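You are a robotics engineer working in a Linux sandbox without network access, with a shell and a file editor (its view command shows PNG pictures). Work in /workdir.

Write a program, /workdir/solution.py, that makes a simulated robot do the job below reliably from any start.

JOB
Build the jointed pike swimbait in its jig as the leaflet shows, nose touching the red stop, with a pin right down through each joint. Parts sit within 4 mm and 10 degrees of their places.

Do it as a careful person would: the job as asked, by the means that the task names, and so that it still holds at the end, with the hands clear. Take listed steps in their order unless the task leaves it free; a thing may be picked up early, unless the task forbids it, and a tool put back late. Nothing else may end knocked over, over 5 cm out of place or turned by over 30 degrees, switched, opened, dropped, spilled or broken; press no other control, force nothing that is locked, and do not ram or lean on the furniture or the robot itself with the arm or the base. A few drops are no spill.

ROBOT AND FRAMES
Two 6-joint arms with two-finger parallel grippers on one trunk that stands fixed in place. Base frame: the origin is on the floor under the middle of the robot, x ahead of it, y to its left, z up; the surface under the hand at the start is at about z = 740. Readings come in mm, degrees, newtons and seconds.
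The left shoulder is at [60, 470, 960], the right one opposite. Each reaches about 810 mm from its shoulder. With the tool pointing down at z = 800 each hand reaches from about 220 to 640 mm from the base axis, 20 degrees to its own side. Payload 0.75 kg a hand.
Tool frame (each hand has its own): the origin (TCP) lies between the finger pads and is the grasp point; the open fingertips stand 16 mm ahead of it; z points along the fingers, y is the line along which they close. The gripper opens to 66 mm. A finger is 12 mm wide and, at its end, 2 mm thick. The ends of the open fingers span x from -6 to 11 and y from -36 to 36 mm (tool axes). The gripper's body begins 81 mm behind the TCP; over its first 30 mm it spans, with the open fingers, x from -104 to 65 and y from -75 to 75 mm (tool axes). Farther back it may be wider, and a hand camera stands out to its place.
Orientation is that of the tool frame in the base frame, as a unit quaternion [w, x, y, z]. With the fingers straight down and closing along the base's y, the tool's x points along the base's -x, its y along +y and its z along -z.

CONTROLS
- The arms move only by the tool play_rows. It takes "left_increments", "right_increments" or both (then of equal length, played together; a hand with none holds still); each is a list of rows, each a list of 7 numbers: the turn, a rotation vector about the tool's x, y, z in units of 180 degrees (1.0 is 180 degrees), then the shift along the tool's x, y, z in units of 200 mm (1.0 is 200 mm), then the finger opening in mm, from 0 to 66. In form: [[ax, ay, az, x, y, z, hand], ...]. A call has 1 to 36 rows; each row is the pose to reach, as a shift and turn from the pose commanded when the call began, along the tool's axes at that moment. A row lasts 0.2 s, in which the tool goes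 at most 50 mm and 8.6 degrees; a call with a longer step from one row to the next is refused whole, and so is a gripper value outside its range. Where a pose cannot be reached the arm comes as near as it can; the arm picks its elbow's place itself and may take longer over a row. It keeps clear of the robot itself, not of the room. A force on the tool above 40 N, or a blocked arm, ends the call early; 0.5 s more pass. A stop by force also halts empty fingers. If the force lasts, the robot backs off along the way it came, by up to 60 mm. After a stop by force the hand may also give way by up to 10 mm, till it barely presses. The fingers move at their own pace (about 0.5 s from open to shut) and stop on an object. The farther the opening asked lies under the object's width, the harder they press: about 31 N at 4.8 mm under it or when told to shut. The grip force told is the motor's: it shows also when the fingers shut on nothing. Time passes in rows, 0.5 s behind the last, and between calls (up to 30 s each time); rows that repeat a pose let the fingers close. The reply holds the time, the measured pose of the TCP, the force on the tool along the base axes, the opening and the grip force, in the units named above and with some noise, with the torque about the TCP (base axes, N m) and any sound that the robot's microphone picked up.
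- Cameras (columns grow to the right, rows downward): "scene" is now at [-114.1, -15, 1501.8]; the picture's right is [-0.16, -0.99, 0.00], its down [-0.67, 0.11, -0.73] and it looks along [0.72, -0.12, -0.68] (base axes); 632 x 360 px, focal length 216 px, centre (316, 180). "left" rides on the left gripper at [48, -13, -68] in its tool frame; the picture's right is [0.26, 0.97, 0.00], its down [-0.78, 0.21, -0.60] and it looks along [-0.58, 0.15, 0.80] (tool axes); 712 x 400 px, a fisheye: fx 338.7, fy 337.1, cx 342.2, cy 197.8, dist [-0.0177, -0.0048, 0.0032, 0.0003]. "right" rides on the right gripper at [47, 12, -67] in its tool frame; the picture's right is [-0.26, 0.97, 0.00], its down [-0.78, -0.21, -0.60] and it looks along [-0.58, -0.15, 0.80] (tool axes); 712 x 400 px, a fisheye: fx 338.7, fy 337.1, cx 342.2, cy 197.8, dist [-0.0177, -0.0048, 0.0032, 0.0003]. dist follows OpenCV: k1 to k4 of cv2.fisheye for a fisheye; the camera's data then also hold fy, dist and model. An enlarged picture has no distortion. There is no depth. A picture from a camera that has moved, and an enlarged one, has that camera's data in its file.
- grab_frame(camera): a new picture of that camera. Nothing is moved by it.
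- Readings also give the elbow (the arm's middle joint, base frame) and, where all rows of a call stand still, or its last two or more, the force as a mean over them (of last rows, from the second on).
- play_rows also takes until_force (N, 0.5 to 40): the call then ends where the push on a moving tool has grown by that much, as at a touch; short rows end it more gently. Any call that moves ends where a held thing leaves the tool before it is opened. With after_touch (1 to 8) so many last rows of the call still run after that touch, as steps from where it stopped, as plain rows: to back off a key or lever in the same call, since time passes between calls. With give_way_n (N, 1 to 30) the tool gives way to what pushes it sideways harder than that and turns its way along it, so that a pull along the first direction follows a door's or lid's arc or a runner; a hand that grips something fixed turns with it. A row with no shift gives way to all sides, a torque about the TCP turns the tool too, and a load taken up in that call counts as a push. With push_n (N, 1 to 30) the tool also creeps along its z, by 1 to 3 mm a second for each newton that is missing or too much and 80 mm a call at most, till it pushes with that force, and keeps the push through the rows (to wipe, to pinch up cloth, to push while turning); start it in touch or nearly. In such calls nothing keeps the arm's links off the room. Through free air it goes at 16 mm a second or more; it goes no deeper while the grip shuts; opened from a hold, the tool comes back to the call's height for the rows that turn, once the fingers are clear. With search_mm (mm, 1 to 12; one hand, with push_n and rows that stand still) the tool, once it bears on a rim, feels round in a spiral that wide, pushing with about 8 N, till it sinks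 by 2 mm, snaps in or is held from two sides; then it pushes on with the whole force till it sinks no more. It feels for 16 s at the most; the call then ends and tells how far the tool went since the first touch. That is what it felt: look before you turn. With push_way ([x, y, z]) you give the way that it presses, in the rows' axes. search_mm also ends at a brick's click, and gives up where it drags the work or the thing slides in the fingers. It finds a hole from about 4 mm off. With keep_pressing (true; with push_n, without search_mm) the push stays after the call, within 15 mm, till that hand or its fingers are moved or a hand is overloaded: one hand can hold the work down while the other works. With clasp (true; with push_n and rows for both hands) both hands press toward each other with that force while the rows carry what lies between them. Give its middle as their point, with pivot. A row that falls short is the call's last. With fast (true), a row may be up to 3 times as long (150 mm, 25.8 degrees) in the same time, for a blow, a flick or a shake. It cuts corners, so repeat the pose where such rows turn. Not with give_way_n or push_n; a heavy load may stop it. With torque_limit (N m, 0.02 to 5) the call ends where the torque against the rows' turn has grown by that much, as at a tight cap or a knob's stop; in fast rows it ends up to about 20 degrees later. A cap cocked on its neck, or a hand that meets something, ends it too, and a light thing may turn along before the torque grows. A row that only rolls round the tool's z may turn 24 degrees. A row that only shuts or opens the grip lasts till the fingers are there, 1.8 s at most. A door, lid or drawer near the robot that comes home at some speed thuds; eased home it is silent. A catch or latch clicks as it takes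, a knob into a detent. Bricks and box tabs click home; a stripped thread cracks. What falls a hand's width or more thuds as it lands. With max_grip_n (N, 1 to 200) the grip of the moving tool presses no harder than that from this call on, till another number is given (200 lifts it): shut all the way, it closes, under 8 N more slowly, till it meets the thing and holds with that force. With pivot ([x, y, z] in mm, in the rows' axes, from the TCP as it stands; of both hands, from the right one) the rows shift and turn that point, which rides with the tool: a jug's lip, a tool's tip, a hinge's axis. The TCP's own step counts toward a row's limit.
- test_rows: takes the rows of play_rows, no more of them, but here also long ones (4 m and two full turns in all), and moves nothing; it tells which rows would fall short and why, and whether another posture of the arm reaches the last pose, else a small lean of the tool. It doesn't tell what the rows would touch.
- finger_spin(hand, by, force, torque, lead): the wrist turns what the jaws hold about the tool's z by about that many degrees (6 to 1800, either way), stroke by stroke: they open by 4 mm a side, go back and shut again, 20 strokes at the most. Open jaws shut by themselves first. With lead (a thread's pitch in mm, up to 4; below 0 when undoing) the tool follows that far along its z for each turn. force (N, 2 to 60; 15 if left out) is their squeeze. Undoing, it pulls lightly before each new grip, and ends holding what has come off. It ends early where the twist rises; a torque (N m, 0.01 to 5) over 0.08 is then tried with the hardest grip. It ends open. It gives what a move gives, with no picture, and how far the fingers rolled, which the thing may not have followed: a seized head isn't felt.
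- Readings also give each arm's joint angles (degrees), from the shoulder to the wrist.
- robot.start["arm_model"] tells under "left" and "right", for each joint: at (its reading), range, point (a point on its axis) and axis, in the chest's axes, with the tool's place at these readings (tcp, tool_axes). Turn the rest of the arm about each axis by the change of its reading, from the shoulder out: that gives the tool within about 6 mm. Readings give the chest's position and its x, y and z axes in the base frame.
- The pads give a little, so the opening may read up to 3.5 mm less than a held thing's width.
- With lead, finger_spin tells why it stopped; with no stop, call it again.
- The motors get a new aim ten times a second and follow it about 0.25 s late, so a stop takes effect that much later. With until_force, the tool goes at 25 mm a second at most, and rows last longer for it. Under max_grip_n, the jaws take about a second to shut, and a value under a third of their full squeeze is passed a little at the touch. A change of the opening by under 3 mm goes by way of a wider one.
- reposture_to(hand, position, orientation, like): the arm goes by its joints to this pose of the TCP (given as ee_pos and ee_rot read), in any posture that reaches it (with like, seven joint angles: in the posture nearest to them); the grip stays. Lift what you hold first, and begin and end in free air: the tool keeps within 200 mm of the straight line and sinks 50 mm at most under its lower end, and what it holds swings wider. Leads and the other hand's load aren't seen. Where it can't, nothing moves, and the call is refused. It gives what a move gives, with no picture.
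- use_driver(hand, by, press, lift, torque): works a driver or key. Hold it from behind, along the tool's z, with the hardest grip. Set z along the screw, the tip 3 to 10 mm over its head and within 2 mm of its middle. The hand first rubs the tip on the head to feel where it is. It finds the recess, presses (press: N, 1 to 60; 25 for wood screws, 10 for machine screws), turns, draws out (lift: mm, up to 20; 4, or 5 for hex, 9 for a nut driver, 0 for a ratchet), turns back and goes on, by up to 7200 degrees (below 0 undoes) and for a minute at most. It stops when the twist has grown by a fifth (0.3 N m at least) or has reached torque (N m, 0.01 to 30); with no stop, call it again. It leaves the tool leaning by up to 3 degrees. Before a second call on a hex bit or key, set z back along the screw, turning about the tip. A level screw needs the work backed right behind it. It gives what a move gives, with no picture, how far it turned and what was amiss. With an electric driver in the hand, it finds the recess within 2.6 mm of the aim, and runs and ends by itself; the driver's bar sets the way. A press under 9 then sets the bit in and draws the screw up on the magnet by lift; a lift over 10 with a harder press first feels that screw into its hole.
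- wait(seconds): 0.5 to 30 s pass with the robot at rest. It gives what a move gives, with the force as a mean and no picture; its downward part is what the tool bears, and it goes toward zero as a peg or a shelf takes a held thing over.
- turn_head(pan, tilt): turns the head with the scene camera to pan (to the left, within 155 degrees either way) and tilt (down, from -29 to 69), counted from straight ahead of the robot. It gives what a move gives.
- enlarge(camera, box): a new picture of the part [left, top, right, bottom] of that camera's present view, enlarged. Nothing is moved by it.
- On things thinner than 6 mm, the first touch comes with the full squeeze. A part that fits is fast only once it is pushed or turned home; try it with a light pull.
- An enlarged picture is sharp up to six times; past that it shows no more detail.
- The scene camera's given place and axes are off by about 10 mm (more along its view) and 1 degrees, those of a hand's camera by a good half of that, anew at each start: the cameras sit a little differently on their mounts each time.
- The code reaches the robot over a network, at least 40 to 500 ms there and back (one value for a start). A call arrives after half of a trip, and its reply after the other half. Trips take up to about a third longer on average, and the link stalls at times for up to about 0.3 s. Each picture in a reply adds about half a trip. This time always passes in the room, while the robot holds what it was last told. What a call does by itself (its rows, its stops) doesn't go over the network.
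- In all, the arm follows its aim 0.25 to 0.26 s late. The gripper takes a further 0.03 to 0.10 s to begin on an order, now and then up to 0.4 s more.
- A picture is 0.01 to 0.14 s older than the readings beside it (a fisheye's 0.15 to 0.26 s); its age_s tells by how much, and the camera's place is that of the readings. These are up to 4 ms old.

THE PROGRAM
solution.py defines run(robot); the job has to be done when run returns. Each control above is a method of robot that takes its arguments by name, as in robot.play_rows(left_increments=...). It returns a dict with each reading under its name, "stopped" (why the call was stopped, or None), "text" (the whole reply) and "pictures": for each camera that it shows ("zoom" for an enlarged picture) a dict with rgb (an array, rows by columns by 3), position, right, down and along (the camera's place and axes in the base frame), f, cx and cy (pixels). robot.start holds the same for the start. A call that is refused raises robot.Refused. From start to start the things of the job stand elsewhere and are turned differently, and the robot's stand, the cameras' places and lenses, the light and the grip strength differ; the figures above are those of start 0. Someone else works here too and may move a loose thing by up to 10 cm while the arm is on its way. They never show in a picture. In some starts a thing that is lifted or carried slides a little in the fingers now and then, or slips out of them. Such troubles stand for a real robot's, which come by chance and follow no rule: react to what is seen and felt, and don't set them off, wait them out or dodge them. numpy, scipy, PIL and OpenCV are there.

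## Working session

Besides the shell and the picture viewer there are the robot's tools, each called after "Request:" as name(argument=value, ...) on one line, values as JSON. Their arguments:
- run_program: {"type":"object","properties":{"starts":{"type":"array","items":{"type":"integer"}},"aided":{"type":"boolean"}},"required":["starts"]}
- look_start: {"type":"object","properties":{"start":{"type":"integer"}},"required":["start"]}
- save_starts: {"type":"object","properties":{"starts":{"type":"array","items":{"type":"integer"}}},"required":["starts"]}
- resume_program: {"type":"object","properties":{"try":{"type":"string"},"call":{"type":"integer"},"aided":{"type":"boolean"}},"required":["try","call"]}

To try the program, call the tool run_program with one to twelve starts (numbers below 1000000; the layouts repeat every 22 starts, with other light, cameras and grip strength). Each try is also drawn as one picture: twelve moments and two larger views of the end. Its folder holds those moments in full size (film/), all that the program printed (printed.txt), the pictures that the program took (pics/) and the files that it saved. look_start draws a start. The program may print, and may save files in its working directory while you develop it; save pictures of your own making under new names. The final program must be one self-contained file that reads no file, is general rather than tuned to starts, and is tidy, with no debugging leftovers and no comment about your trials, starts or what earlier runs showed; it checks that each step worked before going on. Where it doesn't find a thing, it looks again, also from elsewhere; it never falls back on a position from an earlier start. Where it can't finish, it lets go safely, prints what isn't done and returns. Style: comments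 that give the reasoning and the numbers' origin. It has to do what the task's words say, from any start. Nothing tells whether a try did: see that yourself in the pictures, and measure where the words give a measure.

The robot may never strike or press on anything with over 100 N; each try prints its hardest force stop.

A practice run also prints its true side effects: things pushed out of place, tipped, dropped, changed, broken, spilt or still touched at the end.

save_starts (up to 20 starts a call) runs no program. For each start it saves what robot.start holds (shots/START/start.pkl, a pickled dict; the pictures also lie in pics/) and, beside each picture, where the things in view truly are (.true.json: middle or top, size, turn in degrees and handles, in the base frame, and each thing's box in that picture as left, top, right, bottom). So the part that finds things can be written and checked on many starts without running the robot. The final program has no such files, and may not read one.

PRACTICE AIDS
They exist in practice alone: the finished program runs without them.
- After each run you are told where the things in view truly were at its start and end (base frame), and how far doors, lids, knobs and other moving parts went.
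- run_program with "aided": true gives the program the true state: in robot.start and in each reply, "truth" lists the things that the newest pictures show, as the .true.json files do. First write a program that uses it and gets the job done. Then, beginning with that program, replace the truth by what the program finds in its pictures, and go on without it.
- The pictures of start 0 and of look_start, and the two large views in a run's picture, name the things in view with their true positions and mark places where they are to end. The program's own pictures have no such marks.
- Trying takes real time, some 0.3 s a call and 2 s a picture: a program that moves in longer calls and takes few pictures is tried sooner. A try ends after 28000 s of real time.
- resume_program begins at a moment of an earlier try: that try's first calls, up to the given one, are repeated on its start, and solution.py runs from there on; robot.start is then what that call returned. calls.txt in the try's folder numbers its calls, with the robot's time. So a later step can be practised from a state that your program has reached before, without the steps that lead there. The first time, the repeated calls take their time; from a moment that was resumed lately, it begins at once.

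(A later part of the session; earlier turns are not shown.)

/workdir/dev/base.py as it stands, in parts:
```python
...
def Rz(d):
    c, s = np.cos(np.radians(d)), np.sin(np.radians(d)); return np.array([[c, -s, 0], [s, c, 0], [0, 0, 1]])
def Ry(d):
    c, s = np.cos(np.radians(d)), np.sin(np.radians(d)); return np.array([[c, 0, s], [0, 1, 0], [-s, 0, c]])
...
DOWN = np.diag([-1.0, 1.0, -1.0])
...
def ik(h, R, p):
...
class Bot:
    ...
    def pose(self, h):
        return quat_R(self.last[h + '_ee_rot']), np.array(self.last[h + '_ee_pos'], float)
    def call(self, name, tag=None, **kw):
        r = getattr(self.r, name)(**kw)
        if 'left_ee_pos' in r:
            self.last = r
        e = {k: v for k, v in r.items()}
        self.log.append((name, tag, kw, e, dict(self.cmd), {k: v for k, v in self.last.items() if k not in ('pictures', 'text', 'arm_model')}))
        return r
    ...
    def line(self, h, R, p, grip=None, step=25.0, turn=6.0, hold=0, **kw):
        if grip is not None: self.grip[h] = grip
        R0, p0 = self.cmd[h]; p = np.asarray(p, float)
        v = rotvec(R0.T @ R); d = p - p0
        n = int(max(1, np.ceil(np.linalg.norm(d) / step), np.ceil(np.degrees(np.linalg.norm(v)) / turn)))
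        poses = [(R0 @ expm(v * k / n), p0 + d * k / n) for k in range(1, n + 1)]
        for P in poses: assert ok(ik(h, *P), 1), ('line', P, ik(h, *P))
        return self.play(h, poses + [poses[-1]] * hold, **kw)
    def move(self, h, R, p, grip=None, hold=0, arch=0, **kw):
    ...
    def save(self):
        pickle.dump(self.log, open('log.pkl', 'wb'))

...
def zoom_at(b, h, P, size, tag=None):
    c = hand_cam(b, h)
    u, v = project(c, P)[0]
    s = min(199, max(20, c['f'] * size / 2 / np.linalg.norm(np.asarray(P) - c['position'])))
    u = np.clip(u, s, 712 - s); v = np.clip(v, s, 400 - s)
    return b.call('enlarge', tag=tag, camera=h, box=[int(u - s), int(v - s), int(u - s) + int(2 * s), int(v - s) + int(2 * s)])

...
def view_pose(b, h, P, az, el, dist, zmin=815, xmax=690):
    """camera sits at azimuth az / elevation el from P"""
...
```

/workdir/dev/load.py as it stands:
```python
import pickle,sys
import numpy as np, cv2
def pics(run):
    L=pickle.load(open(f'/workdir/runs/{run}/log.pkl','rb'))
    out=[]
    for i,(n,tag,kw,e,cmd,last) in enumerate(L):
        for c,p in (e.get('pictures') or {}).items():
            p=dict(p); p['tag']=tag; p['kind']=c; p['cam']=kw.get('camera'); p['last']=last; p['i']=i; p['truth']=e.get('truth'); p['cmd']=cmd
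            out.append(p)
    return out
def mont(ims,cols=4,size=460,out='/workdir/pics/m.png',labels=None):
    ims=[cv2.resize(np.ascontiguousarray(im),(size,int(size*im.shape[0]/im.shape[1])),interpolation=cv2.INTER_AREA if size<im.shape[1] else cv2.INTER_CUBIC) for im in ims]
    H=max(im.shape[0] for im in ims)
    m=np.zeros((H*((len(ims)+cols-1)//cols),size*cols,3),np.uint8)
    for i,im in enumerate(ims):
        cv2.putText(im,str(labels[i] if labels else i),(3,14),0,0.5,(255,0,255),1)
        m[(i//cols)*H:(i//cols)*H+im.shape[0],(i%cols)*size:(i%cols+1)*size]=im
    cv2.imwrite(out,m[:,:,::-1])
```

View /workdir/pics/m.png

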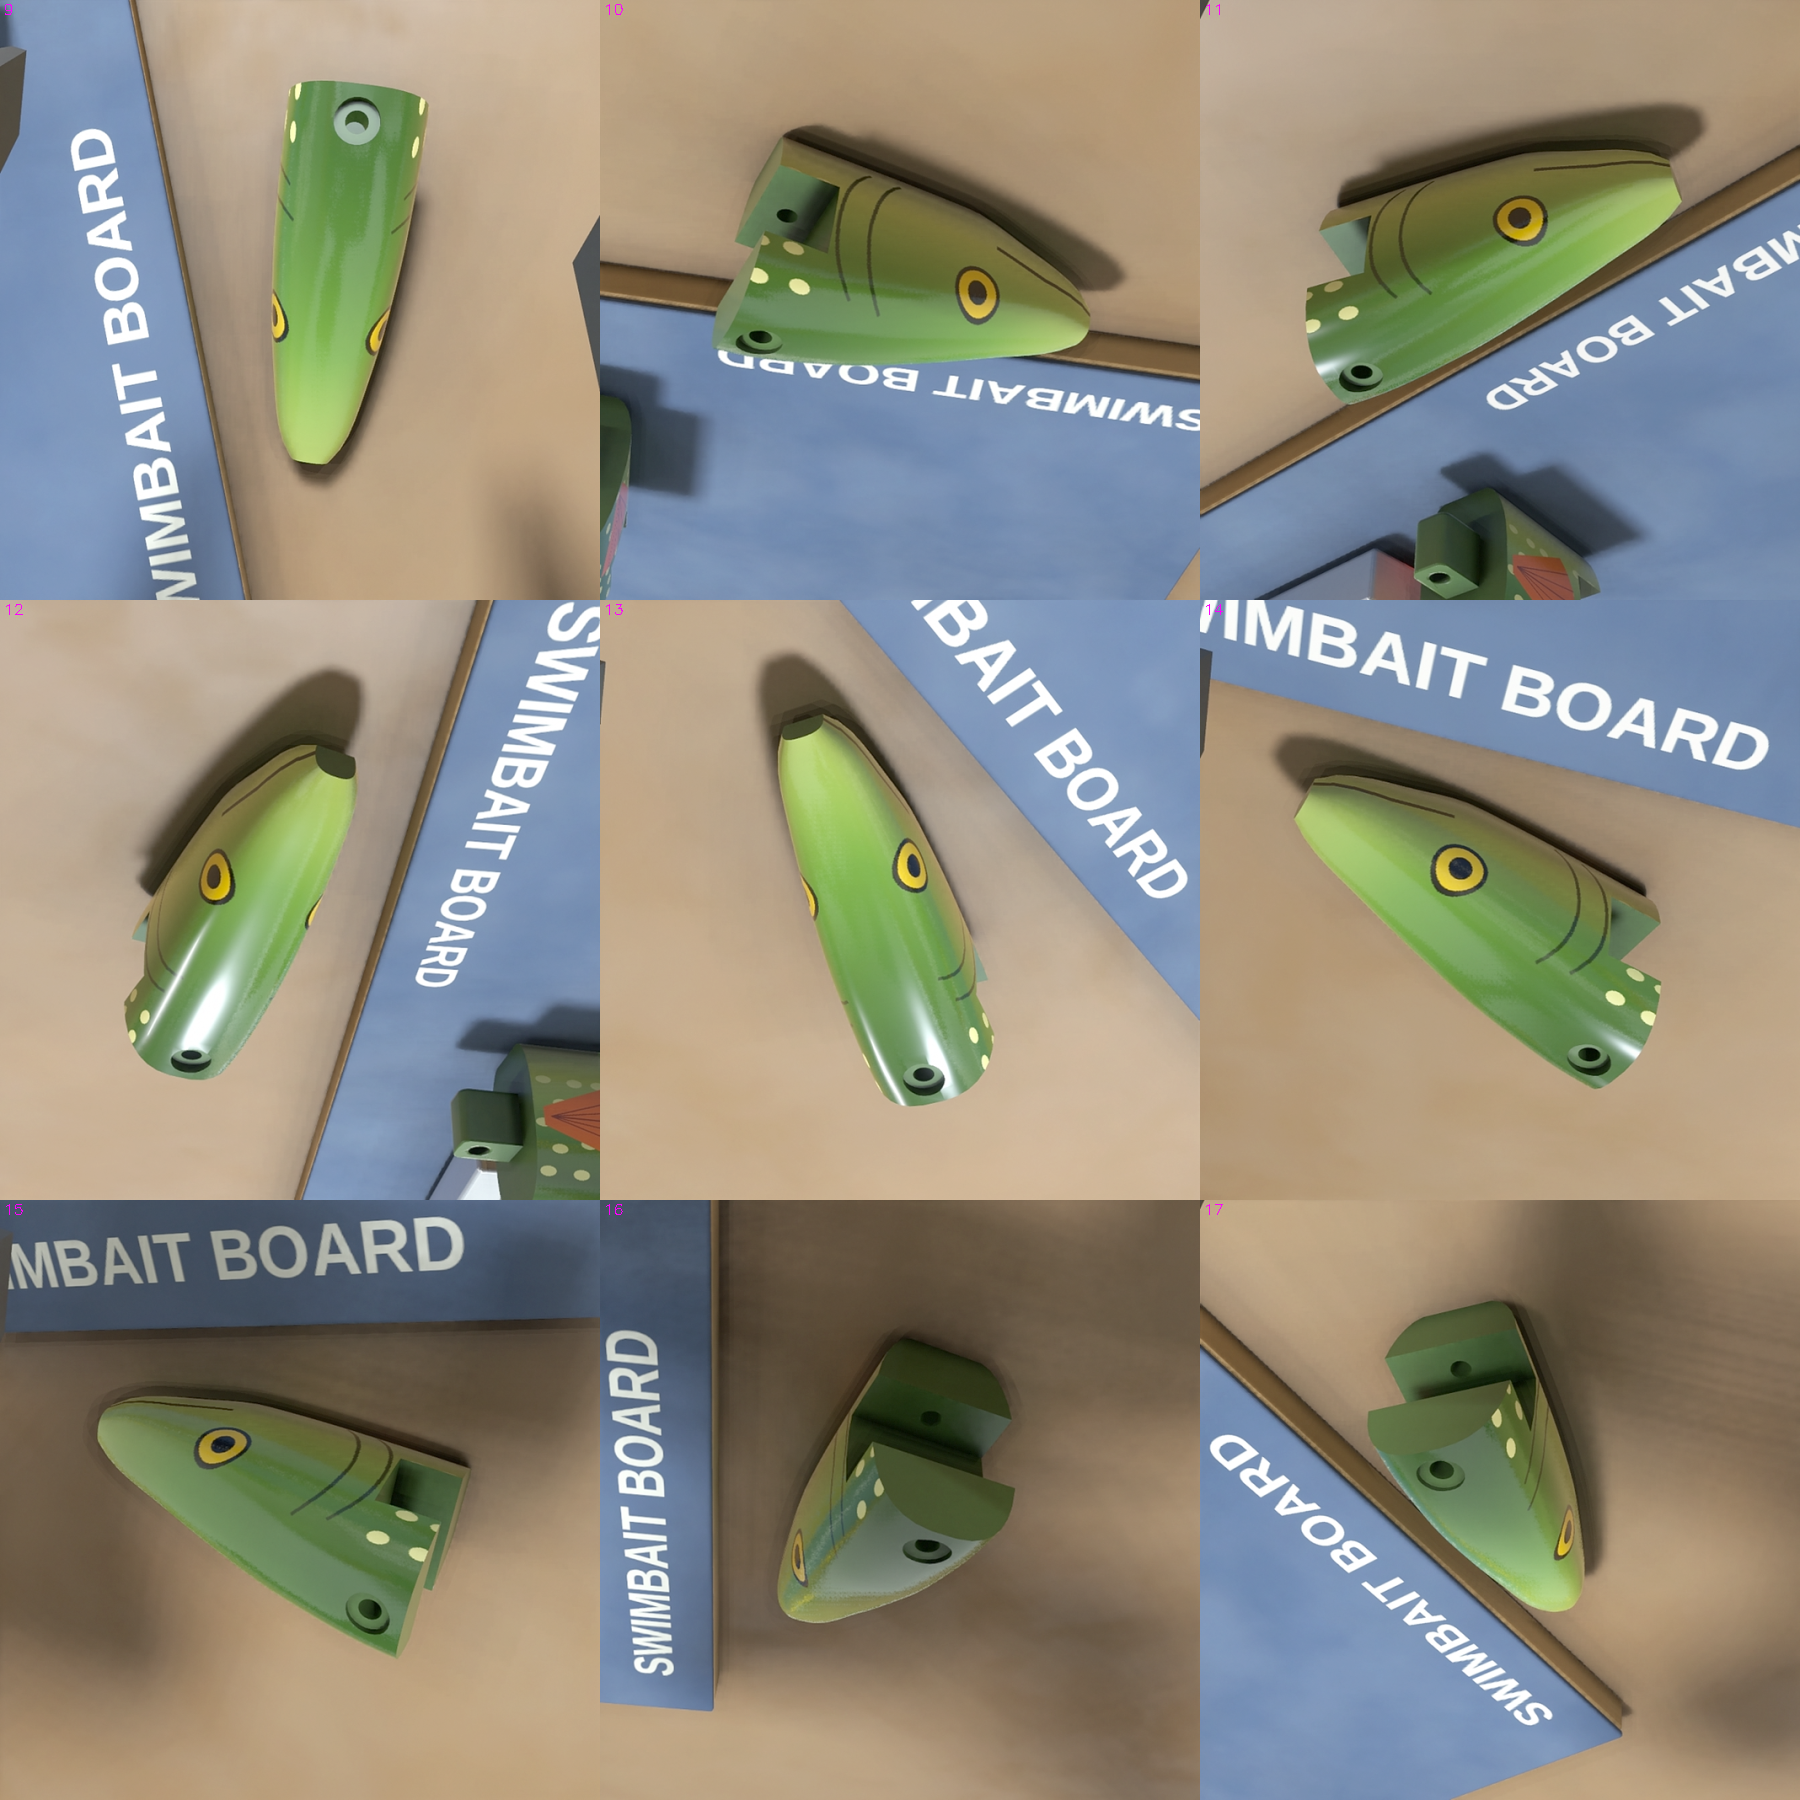

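View /workdir/pics/m2.png

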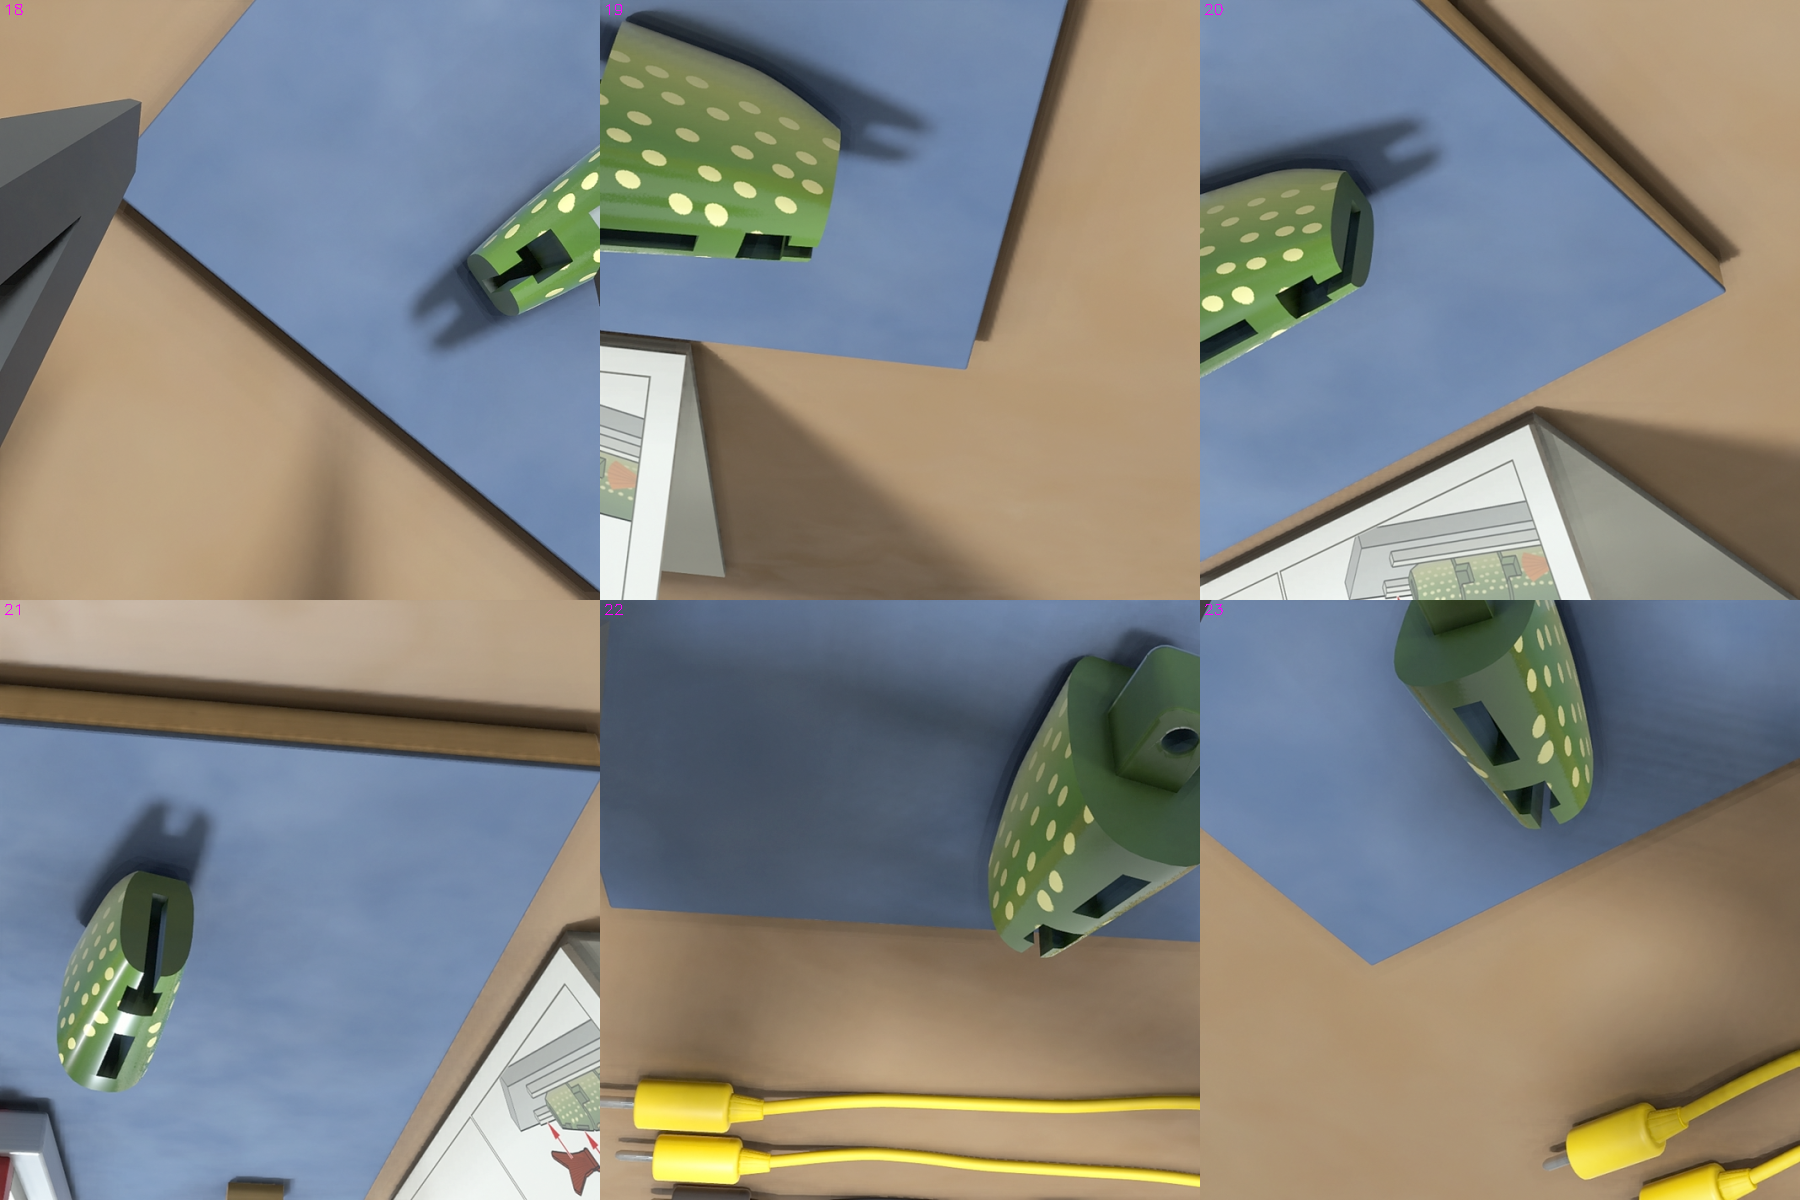

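```bash
cd /workdir && python3 - <<'EOF'
import sys; sys.path.insert(0,'dev')
from load import *
P=pics('005_start0')
for i,p in enumerate(P): p['n']=i
def g(im): return (255*(im/255.)**0.75).astype(np.uint8)
S=[P[i] for i in (46,47,48,49,53,57,61,54,58)]
mont([g(p['rgb']) for p in S],3,600,'pics/m.png',[p['n'] for p in S])
S=[P[i] for i in (32,35,41,44,56,64)]
mont([p['rgb'] for p in S],3,600,'pics/m2.png',[p['n'] for p in S])
EOF
```

```text
(no output)
```

View /workdir/pics/m.png

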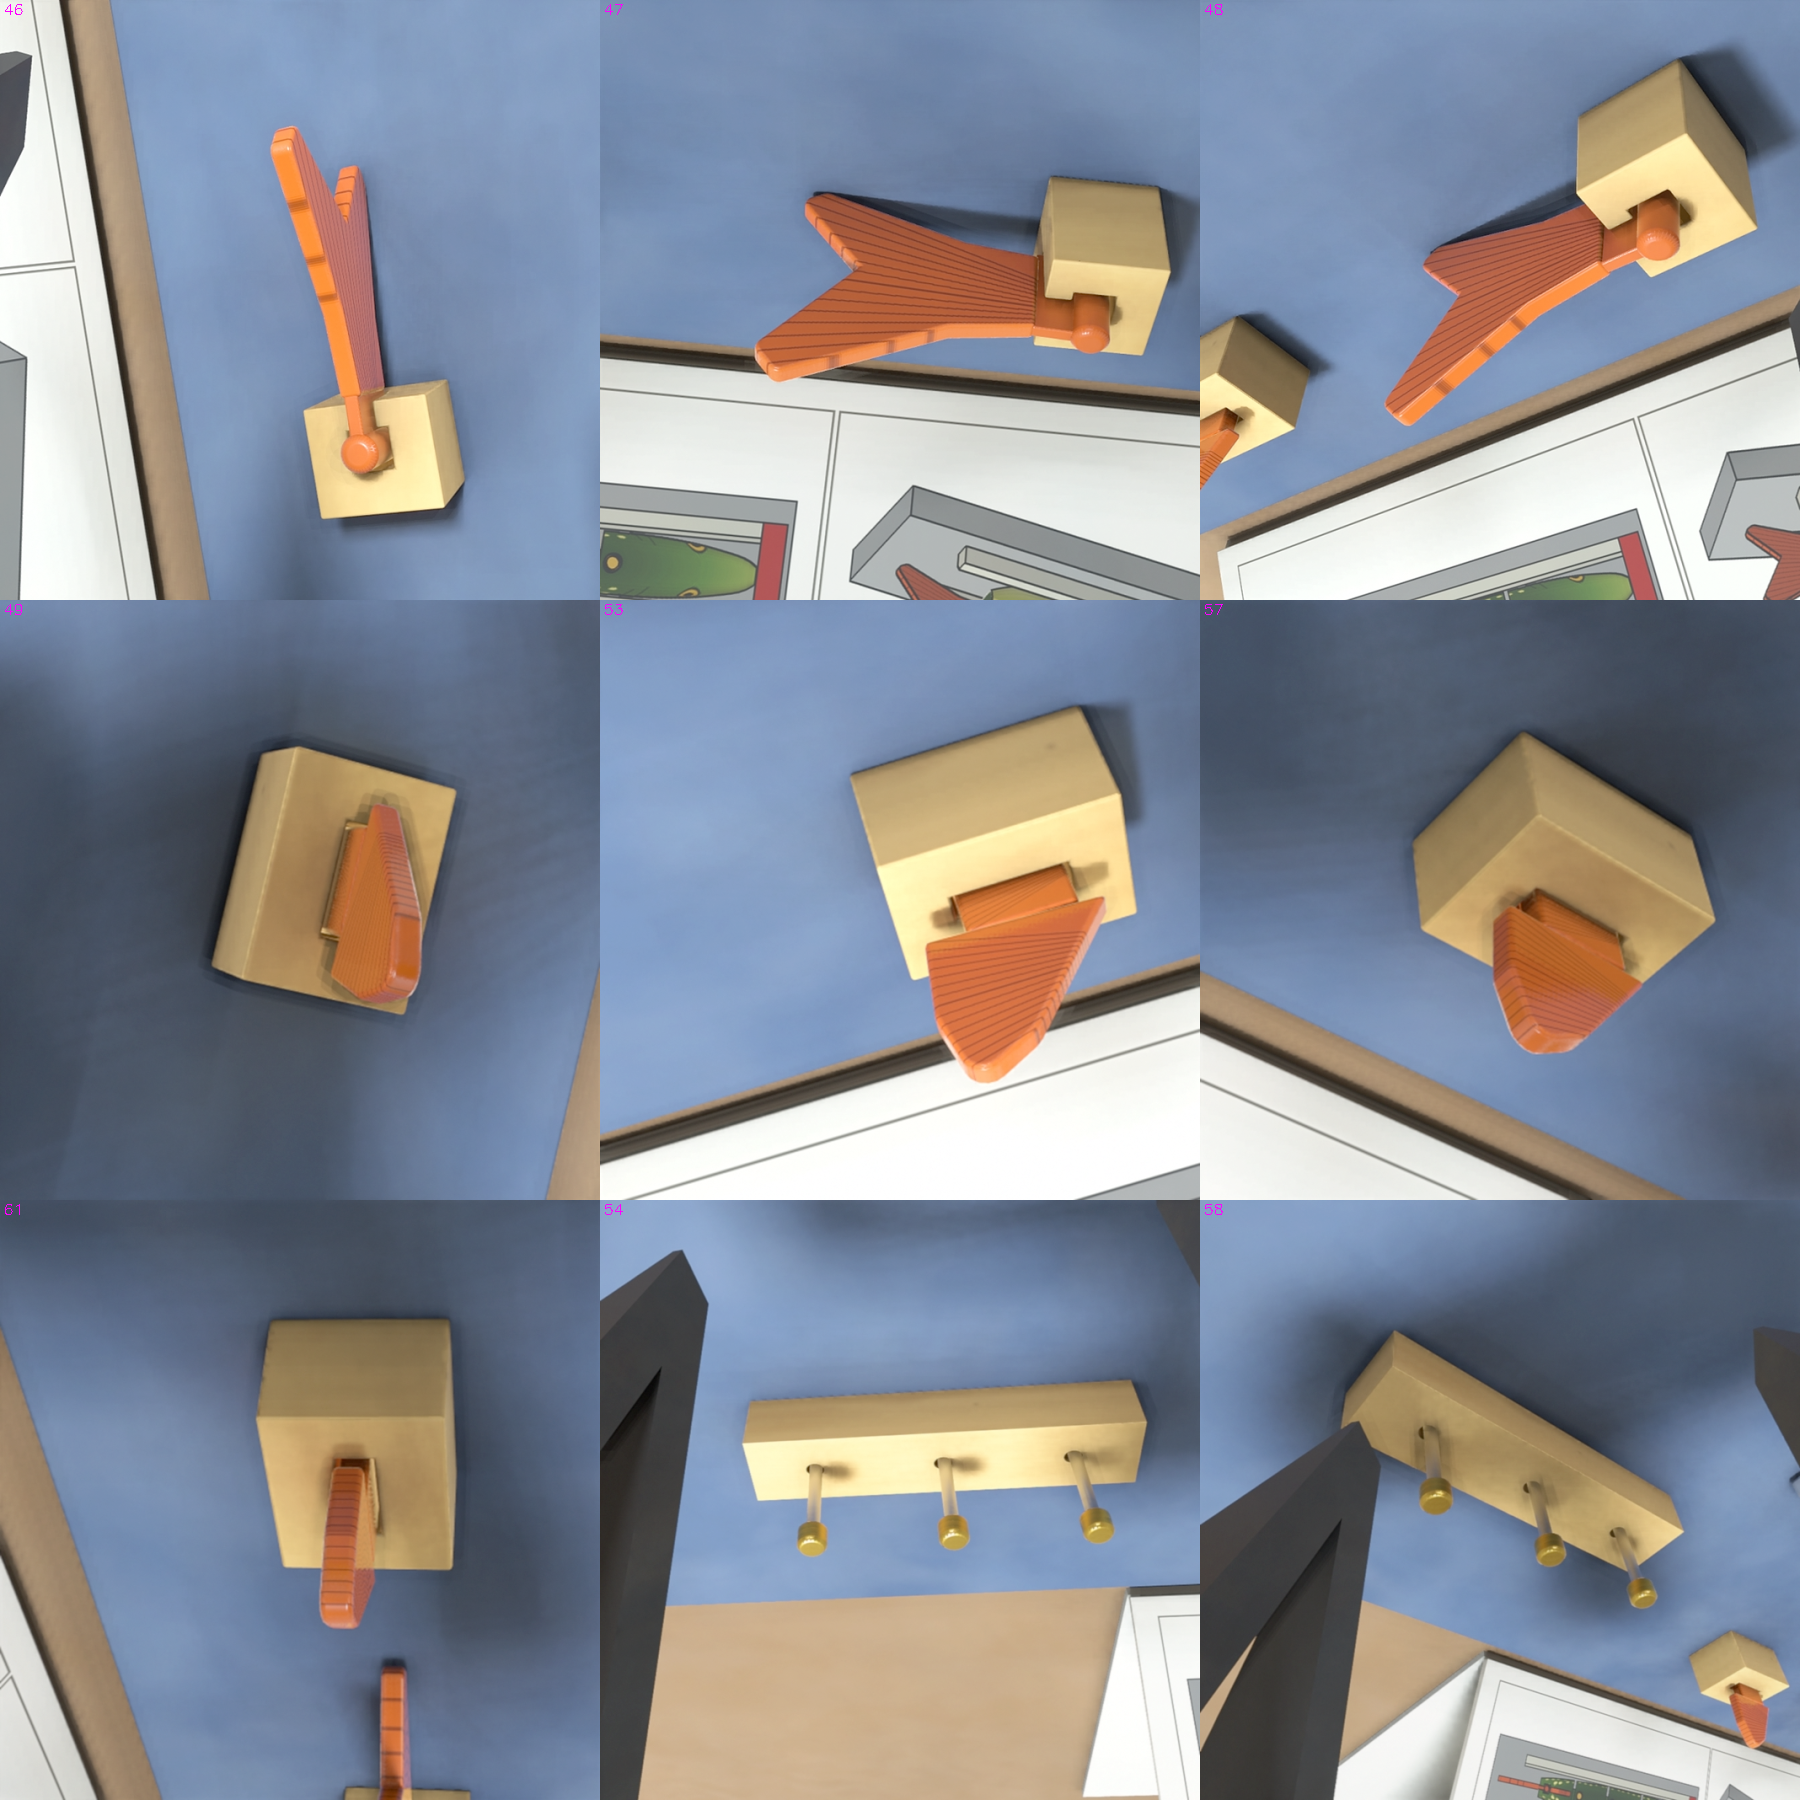

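View /workdir/pics/m2.png

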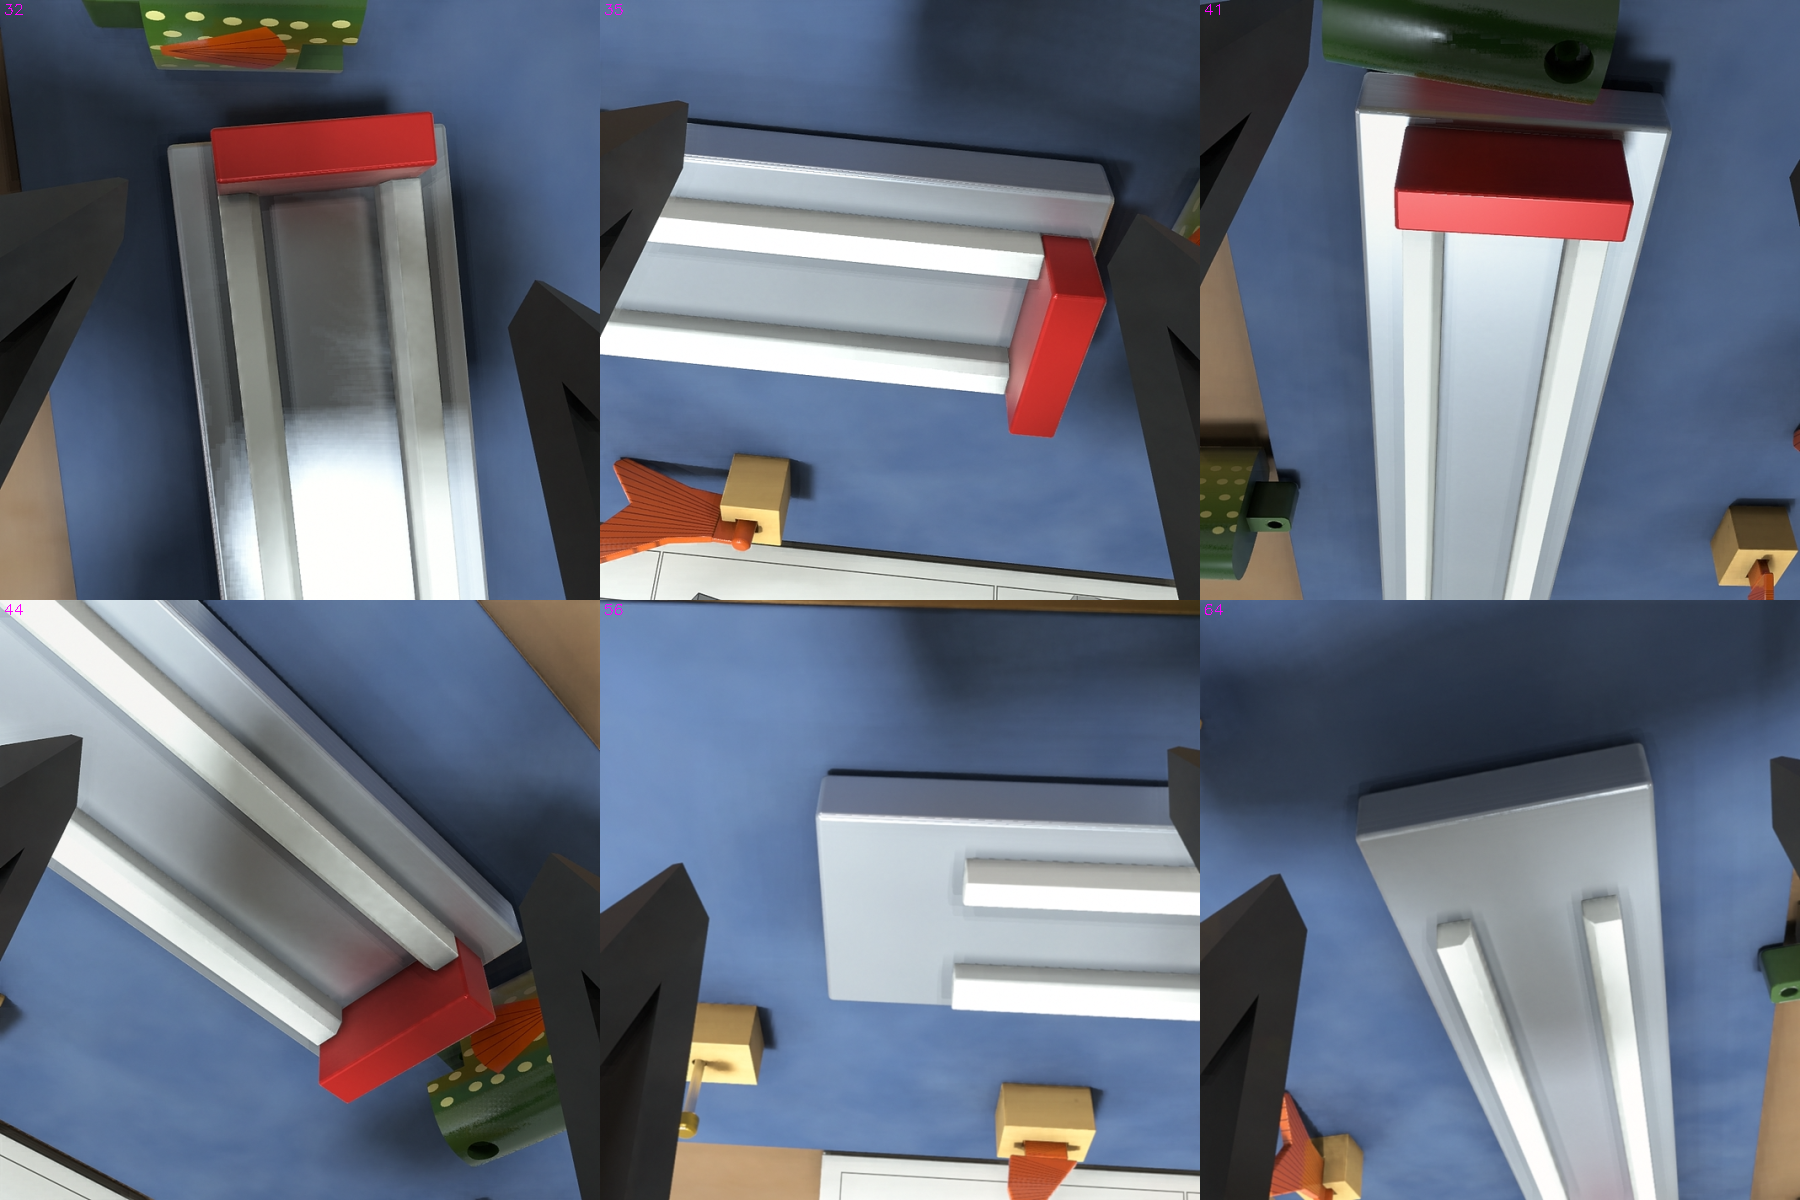

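```bash
cd /workdir
cat > dev/e4.py <<'EOF'
def run(robot):
    b = Bot(robot)
    # the gripper seen by the other hand
    b.move('right', DOWN, [300, -420, 1000])
    for yaw in (0, 90, -90):
        b.move('left', Rz(yaw) @ DOWN, [380, 120, 900], hold=2)
        for az, el in ((-90, 5), (-130, 0)) if yaw == 0 else ((-90, 5),):
            v = view_pose(b, 'right', [380, 120, 970], az, el, 300, zmin=800)
            if v is None: print('none', yaw, az); continue
            b.move('right', v[1], v[2], hold=2)
            zoom_at(b, 'right', [380, 120, 970], 330, tag='hand')
    b.move('left', DOWN, [300, 420, 1000])
    # fingers in the own camera
    R = Rz(50) @ Ry(-45) @ DOWN; p = np.array([485., 40, 880])
    b.move('right', R, p, hold=2)
    for g in (66, 30, 8, 0):
        b.line('right', R, p, grip=g, hold=4)
        b.call('enlarge', tag='fingers%d' % g, camera='right', box=[192, 40, 492, 340])
    def rep(tag):
        q = ik('right', *b.cmd['right']); m = ik('right', *b.pose('right'))
        print(tag, 'pos', b.pose('right')[1] - p, 'dq', m - q, 'F', b.last['right_wrist_force'], b.last['time'])
    for k in range(4):
        b.call('wait', seconds=2); rep('wait')
    for ax in range(3):
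        e = np.eye(3)[ax]
        for s in (1, 2, 3, 4, 6, 8, 7, 6, 4, 2, 0, -2, -4, 0):
            b.line('right', R, p + e * s, hold=1, quiet=True); rep('ax%d %d' % (ax, s))
    b.save()
EOF
cat dev/base.py dev/e4.py > solution.py
```

```text
(no output)
```

Request:
run_program(starts=[0])

```text
start 0: the program ran to its end; ended at 102 s after 69 calls; force stops 0; side effects: none; picture: runs/006_start0/film.png
truly, at the start (base frame, mm): pike head middle [379.0, 300.0, 761.0], turned -109.0 degrees; pike chest segment middle [467.0, 223.0, 773.0], turned -5.0 degrees; pike belly segment middle [389.0, 1.0, 762.0], turned -178.0 degrees; pike tail segment middle [585.0, 369.0, 772.0], turned 75.0 degrees; hinge pin middle [559.0, -139.0, 772.0], turned -90.0 degrees; hinge pin middle [559.0, -209.0, 772.0], turned -90.0 degrees; tail fin middle [600.0, 72.0, 774.0], turned -90.0 degrees; dorsal fin middle [600.0, -22.0, 779.0], turned -90.0 degrees; swimbait jig middle [485.0, 47.0, 771.0], turned -90.0 degrees; swimbait board middle [530.0, 50.0, 756.0], turned -90.0 degrees; black lead middle [521.0, -415.0, 742.0]
truly, at the end (base frame, mm): pike head middle [379.0, 300.0, 761.0], turned -109.0 degrees; pike chest segment middle [467.0, 223.0, 773.0], turned -5.0 degrees; pike belly segment middle [389.0, 1.0, 762.0], turned -178.0 degrees; pike tail segment middle [585.0, 369.0, 772.0], turned 75.0 degrees; hinge pin middle [559.0, -209.0, 772.0], turned -90.0 degrees; tail fin middle [600.0, 72.0, 774.0], turned -90.0 degrees; dorsal fin middle [600.0, -22.0, 779.0], turned -90.0 degrees; swimbait jig middle [485.0, 47.0, 771.0], turned -90.0 degrees; swimbait board middle [530.0, 50.0, 756.0], turned -90.0 degrees; swimbait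 leaflet middle [762.0, 103.0, 873.0], turned -90.0 degrees; yellow lead middle [520.0, 515.0, 742.0]; black lead middle [521.0, 600.0, 742.0]; yellow plug middle [648.0, 495.0, 747.0], turned -90.0 degrees; yellow plug middle [648.0, 535.0, 747.0], turned -90.0 degrees
pos [-0.5 -1.1 -7.6] dq [-0.19  0.45  0.15  0.45  0.55 -0.25] F [-2.8, -3.1, -0.6] 72.5
ax1 3 pos [ 0.3 -0.5 -5.7] dq [-0.28  0.23  0.31  0.57  0.31 -0.36] F [-1.4, -3.1, -0.1] 73.6
ax1 4 pos [ 1.2  0.4 -3.8] dq [-0.31  0.12  0.21  0.3   0.35 -0.35] F [-3.5, -3.9, -0.4] 74.7
ax1 6 pos [2.8 2.  0.6] dq [-0.45 -0.23  0.16  0.39  0.36 -0.5 ] F [-3.6, -4.4, 0.2] 75.9
ax1 8 pos [2.8 4.  0.9] dq [-0.45 -0.26  0.15  0.39  0.39 -0.49] F [-3.5, -5.5, -0.2] 77.0
ax1 7 pos [2.8 4.1 0.9] dq [-0.37 -0.08 -0.18  0.26  0.55 -0.32] F [-0.3, -1.7, 1.2] 78.1
ax1 6 pos [2.5 4.3 0.8] dq [-0.32  0.09 -0.52  0.53  0.76 -0.47] F [0.2, -1.0, 0.8] 79.3
ax1 4 pos [2.5 4.5 0.7] dq [-0.17  0.4  -1.    0.29  0.78 -0.03] F [2.0, 1.8, 1.0] 80.5
ax1 2 pos [ 0.8  3.  -3.6] dq [-0.07  0.73 -0.92  0.6   0.74 -0.34] F [2.5, 3.9, -0.8] 81.6
ax1 0 pos [-0.6  1.8 -7. ] dq [ 0.08  1.07 -1.03  0.55  0.87 -0.27] F [2.3, 4.7, -0.1] 82.7
ax1 -2 pos [ -3.4  -0.5 -12.5] dq [ 0.29  1.28 -0.51  0.15  0.59  0.08] F [4.7, 5.9, -1.2] 83.9
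ax1 -4 pos [ -3.7  -1.8 -13.2] dq [ 0.37  1.41 -0.61  0.    0.56  0.27] F [4.4, 5.7, -0.7] 85.0
ax1 0 pos [ -2.2  -1.2 -10.2] dq [ 0.03  0.79 -0.03  0.41  0.52 -0.54] F [-1.5, -2.6, -0.6] 86.2
ax2 1 pos [-2.1 -1.2 -9.9] dq [ 0.03  0.86 -0.02  0.42  0.44 -0.56] F [-0.5, -0.8, -1.5] 87.3
ax2 2 pos [-2.1 -1.3 -9.8] dq [ 0.05  0.98 -0.14  0.21  0.63 -0.32] F [0.5, 1.1, -0.9] 88.5
ax2 3 pos [-2.3 -1.5 -9.7] dq [ 0.05  1.    0.01  0.2   0.46 -0.31] F [2.0, 1.0, -2.6] 89.6
ax2 4 pos [-2.5 -1.7 -9.6] dq [-0.    1.03  0.1   0.66  0.38 -0.71] F [-0.6, -1.5, -1.8] 90.8
ax2 6 pos [-2.8 -2.1 -9.8] dq [ 0.02  1.17  0.21  0.43  0.32 -0.46] F [-0.2, -0.9, -1.9] 91.9
ax2 8 pos [-3.  -2.2 -9.6] dq [ 0.05  1.32  0.22  0.24  0.29 -0.29] F [1.7, 1.8, -2.3] 93.1
ax2 7 pos [-2.9 -2.1 -9.1] dq [ 0.05  1.22  0.1   0.25  0.51 -0.3 ] F [1.4, 0.5, -2.5] 94.2
ax2 6 pos [-2.6 -1.8 -8.6] dq [ 0.02  1.14  0.02  0.42  0.54 -0.45] F [-0.3, -0.3, -1.7] 95.4
ax2 4 pos [-2.2 -1.6 -7.9] dq [-0.02  0.94 -0.07  0.69  0.65 -0.75] F [1.2, 0.2, -1.2] 96.5
ax2 2 pos [-1.7 -0.9 -6.9] dq [ 0.01  0.74 -0.12  0.49  0.5  -0.51] F [1.2, 0.9, -0.2] 97.7
ax2 0 pos [-1.5 -0.7 -6.5] dq [ 0.02  0.58 -0.31  0.37  0.84 -0.3 ] F [-0.4, 1.0, -1.1] 98.8
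ax2 -2 pos [-0.9 -0.2 -5.9] dq [ 0.02  0.41 -0.37  0.27  0.72 -0.22] F [-0.4, -0.8, -0.7] 99.9
ax2 -4 pos [-0.2  0.5 -4.7] dq [ 0.01  0.23 -0.53  0.3   0.73 -0.25] F [2.1, 1.4, 1.5] 101.1
ax2 0 pos [-1.  -0.1 -5.8] dq [ 0.01  0.6  -0.35  0.45  0.58 -0.42] F [-0.4, 0.0, -0.4] 102.2
```

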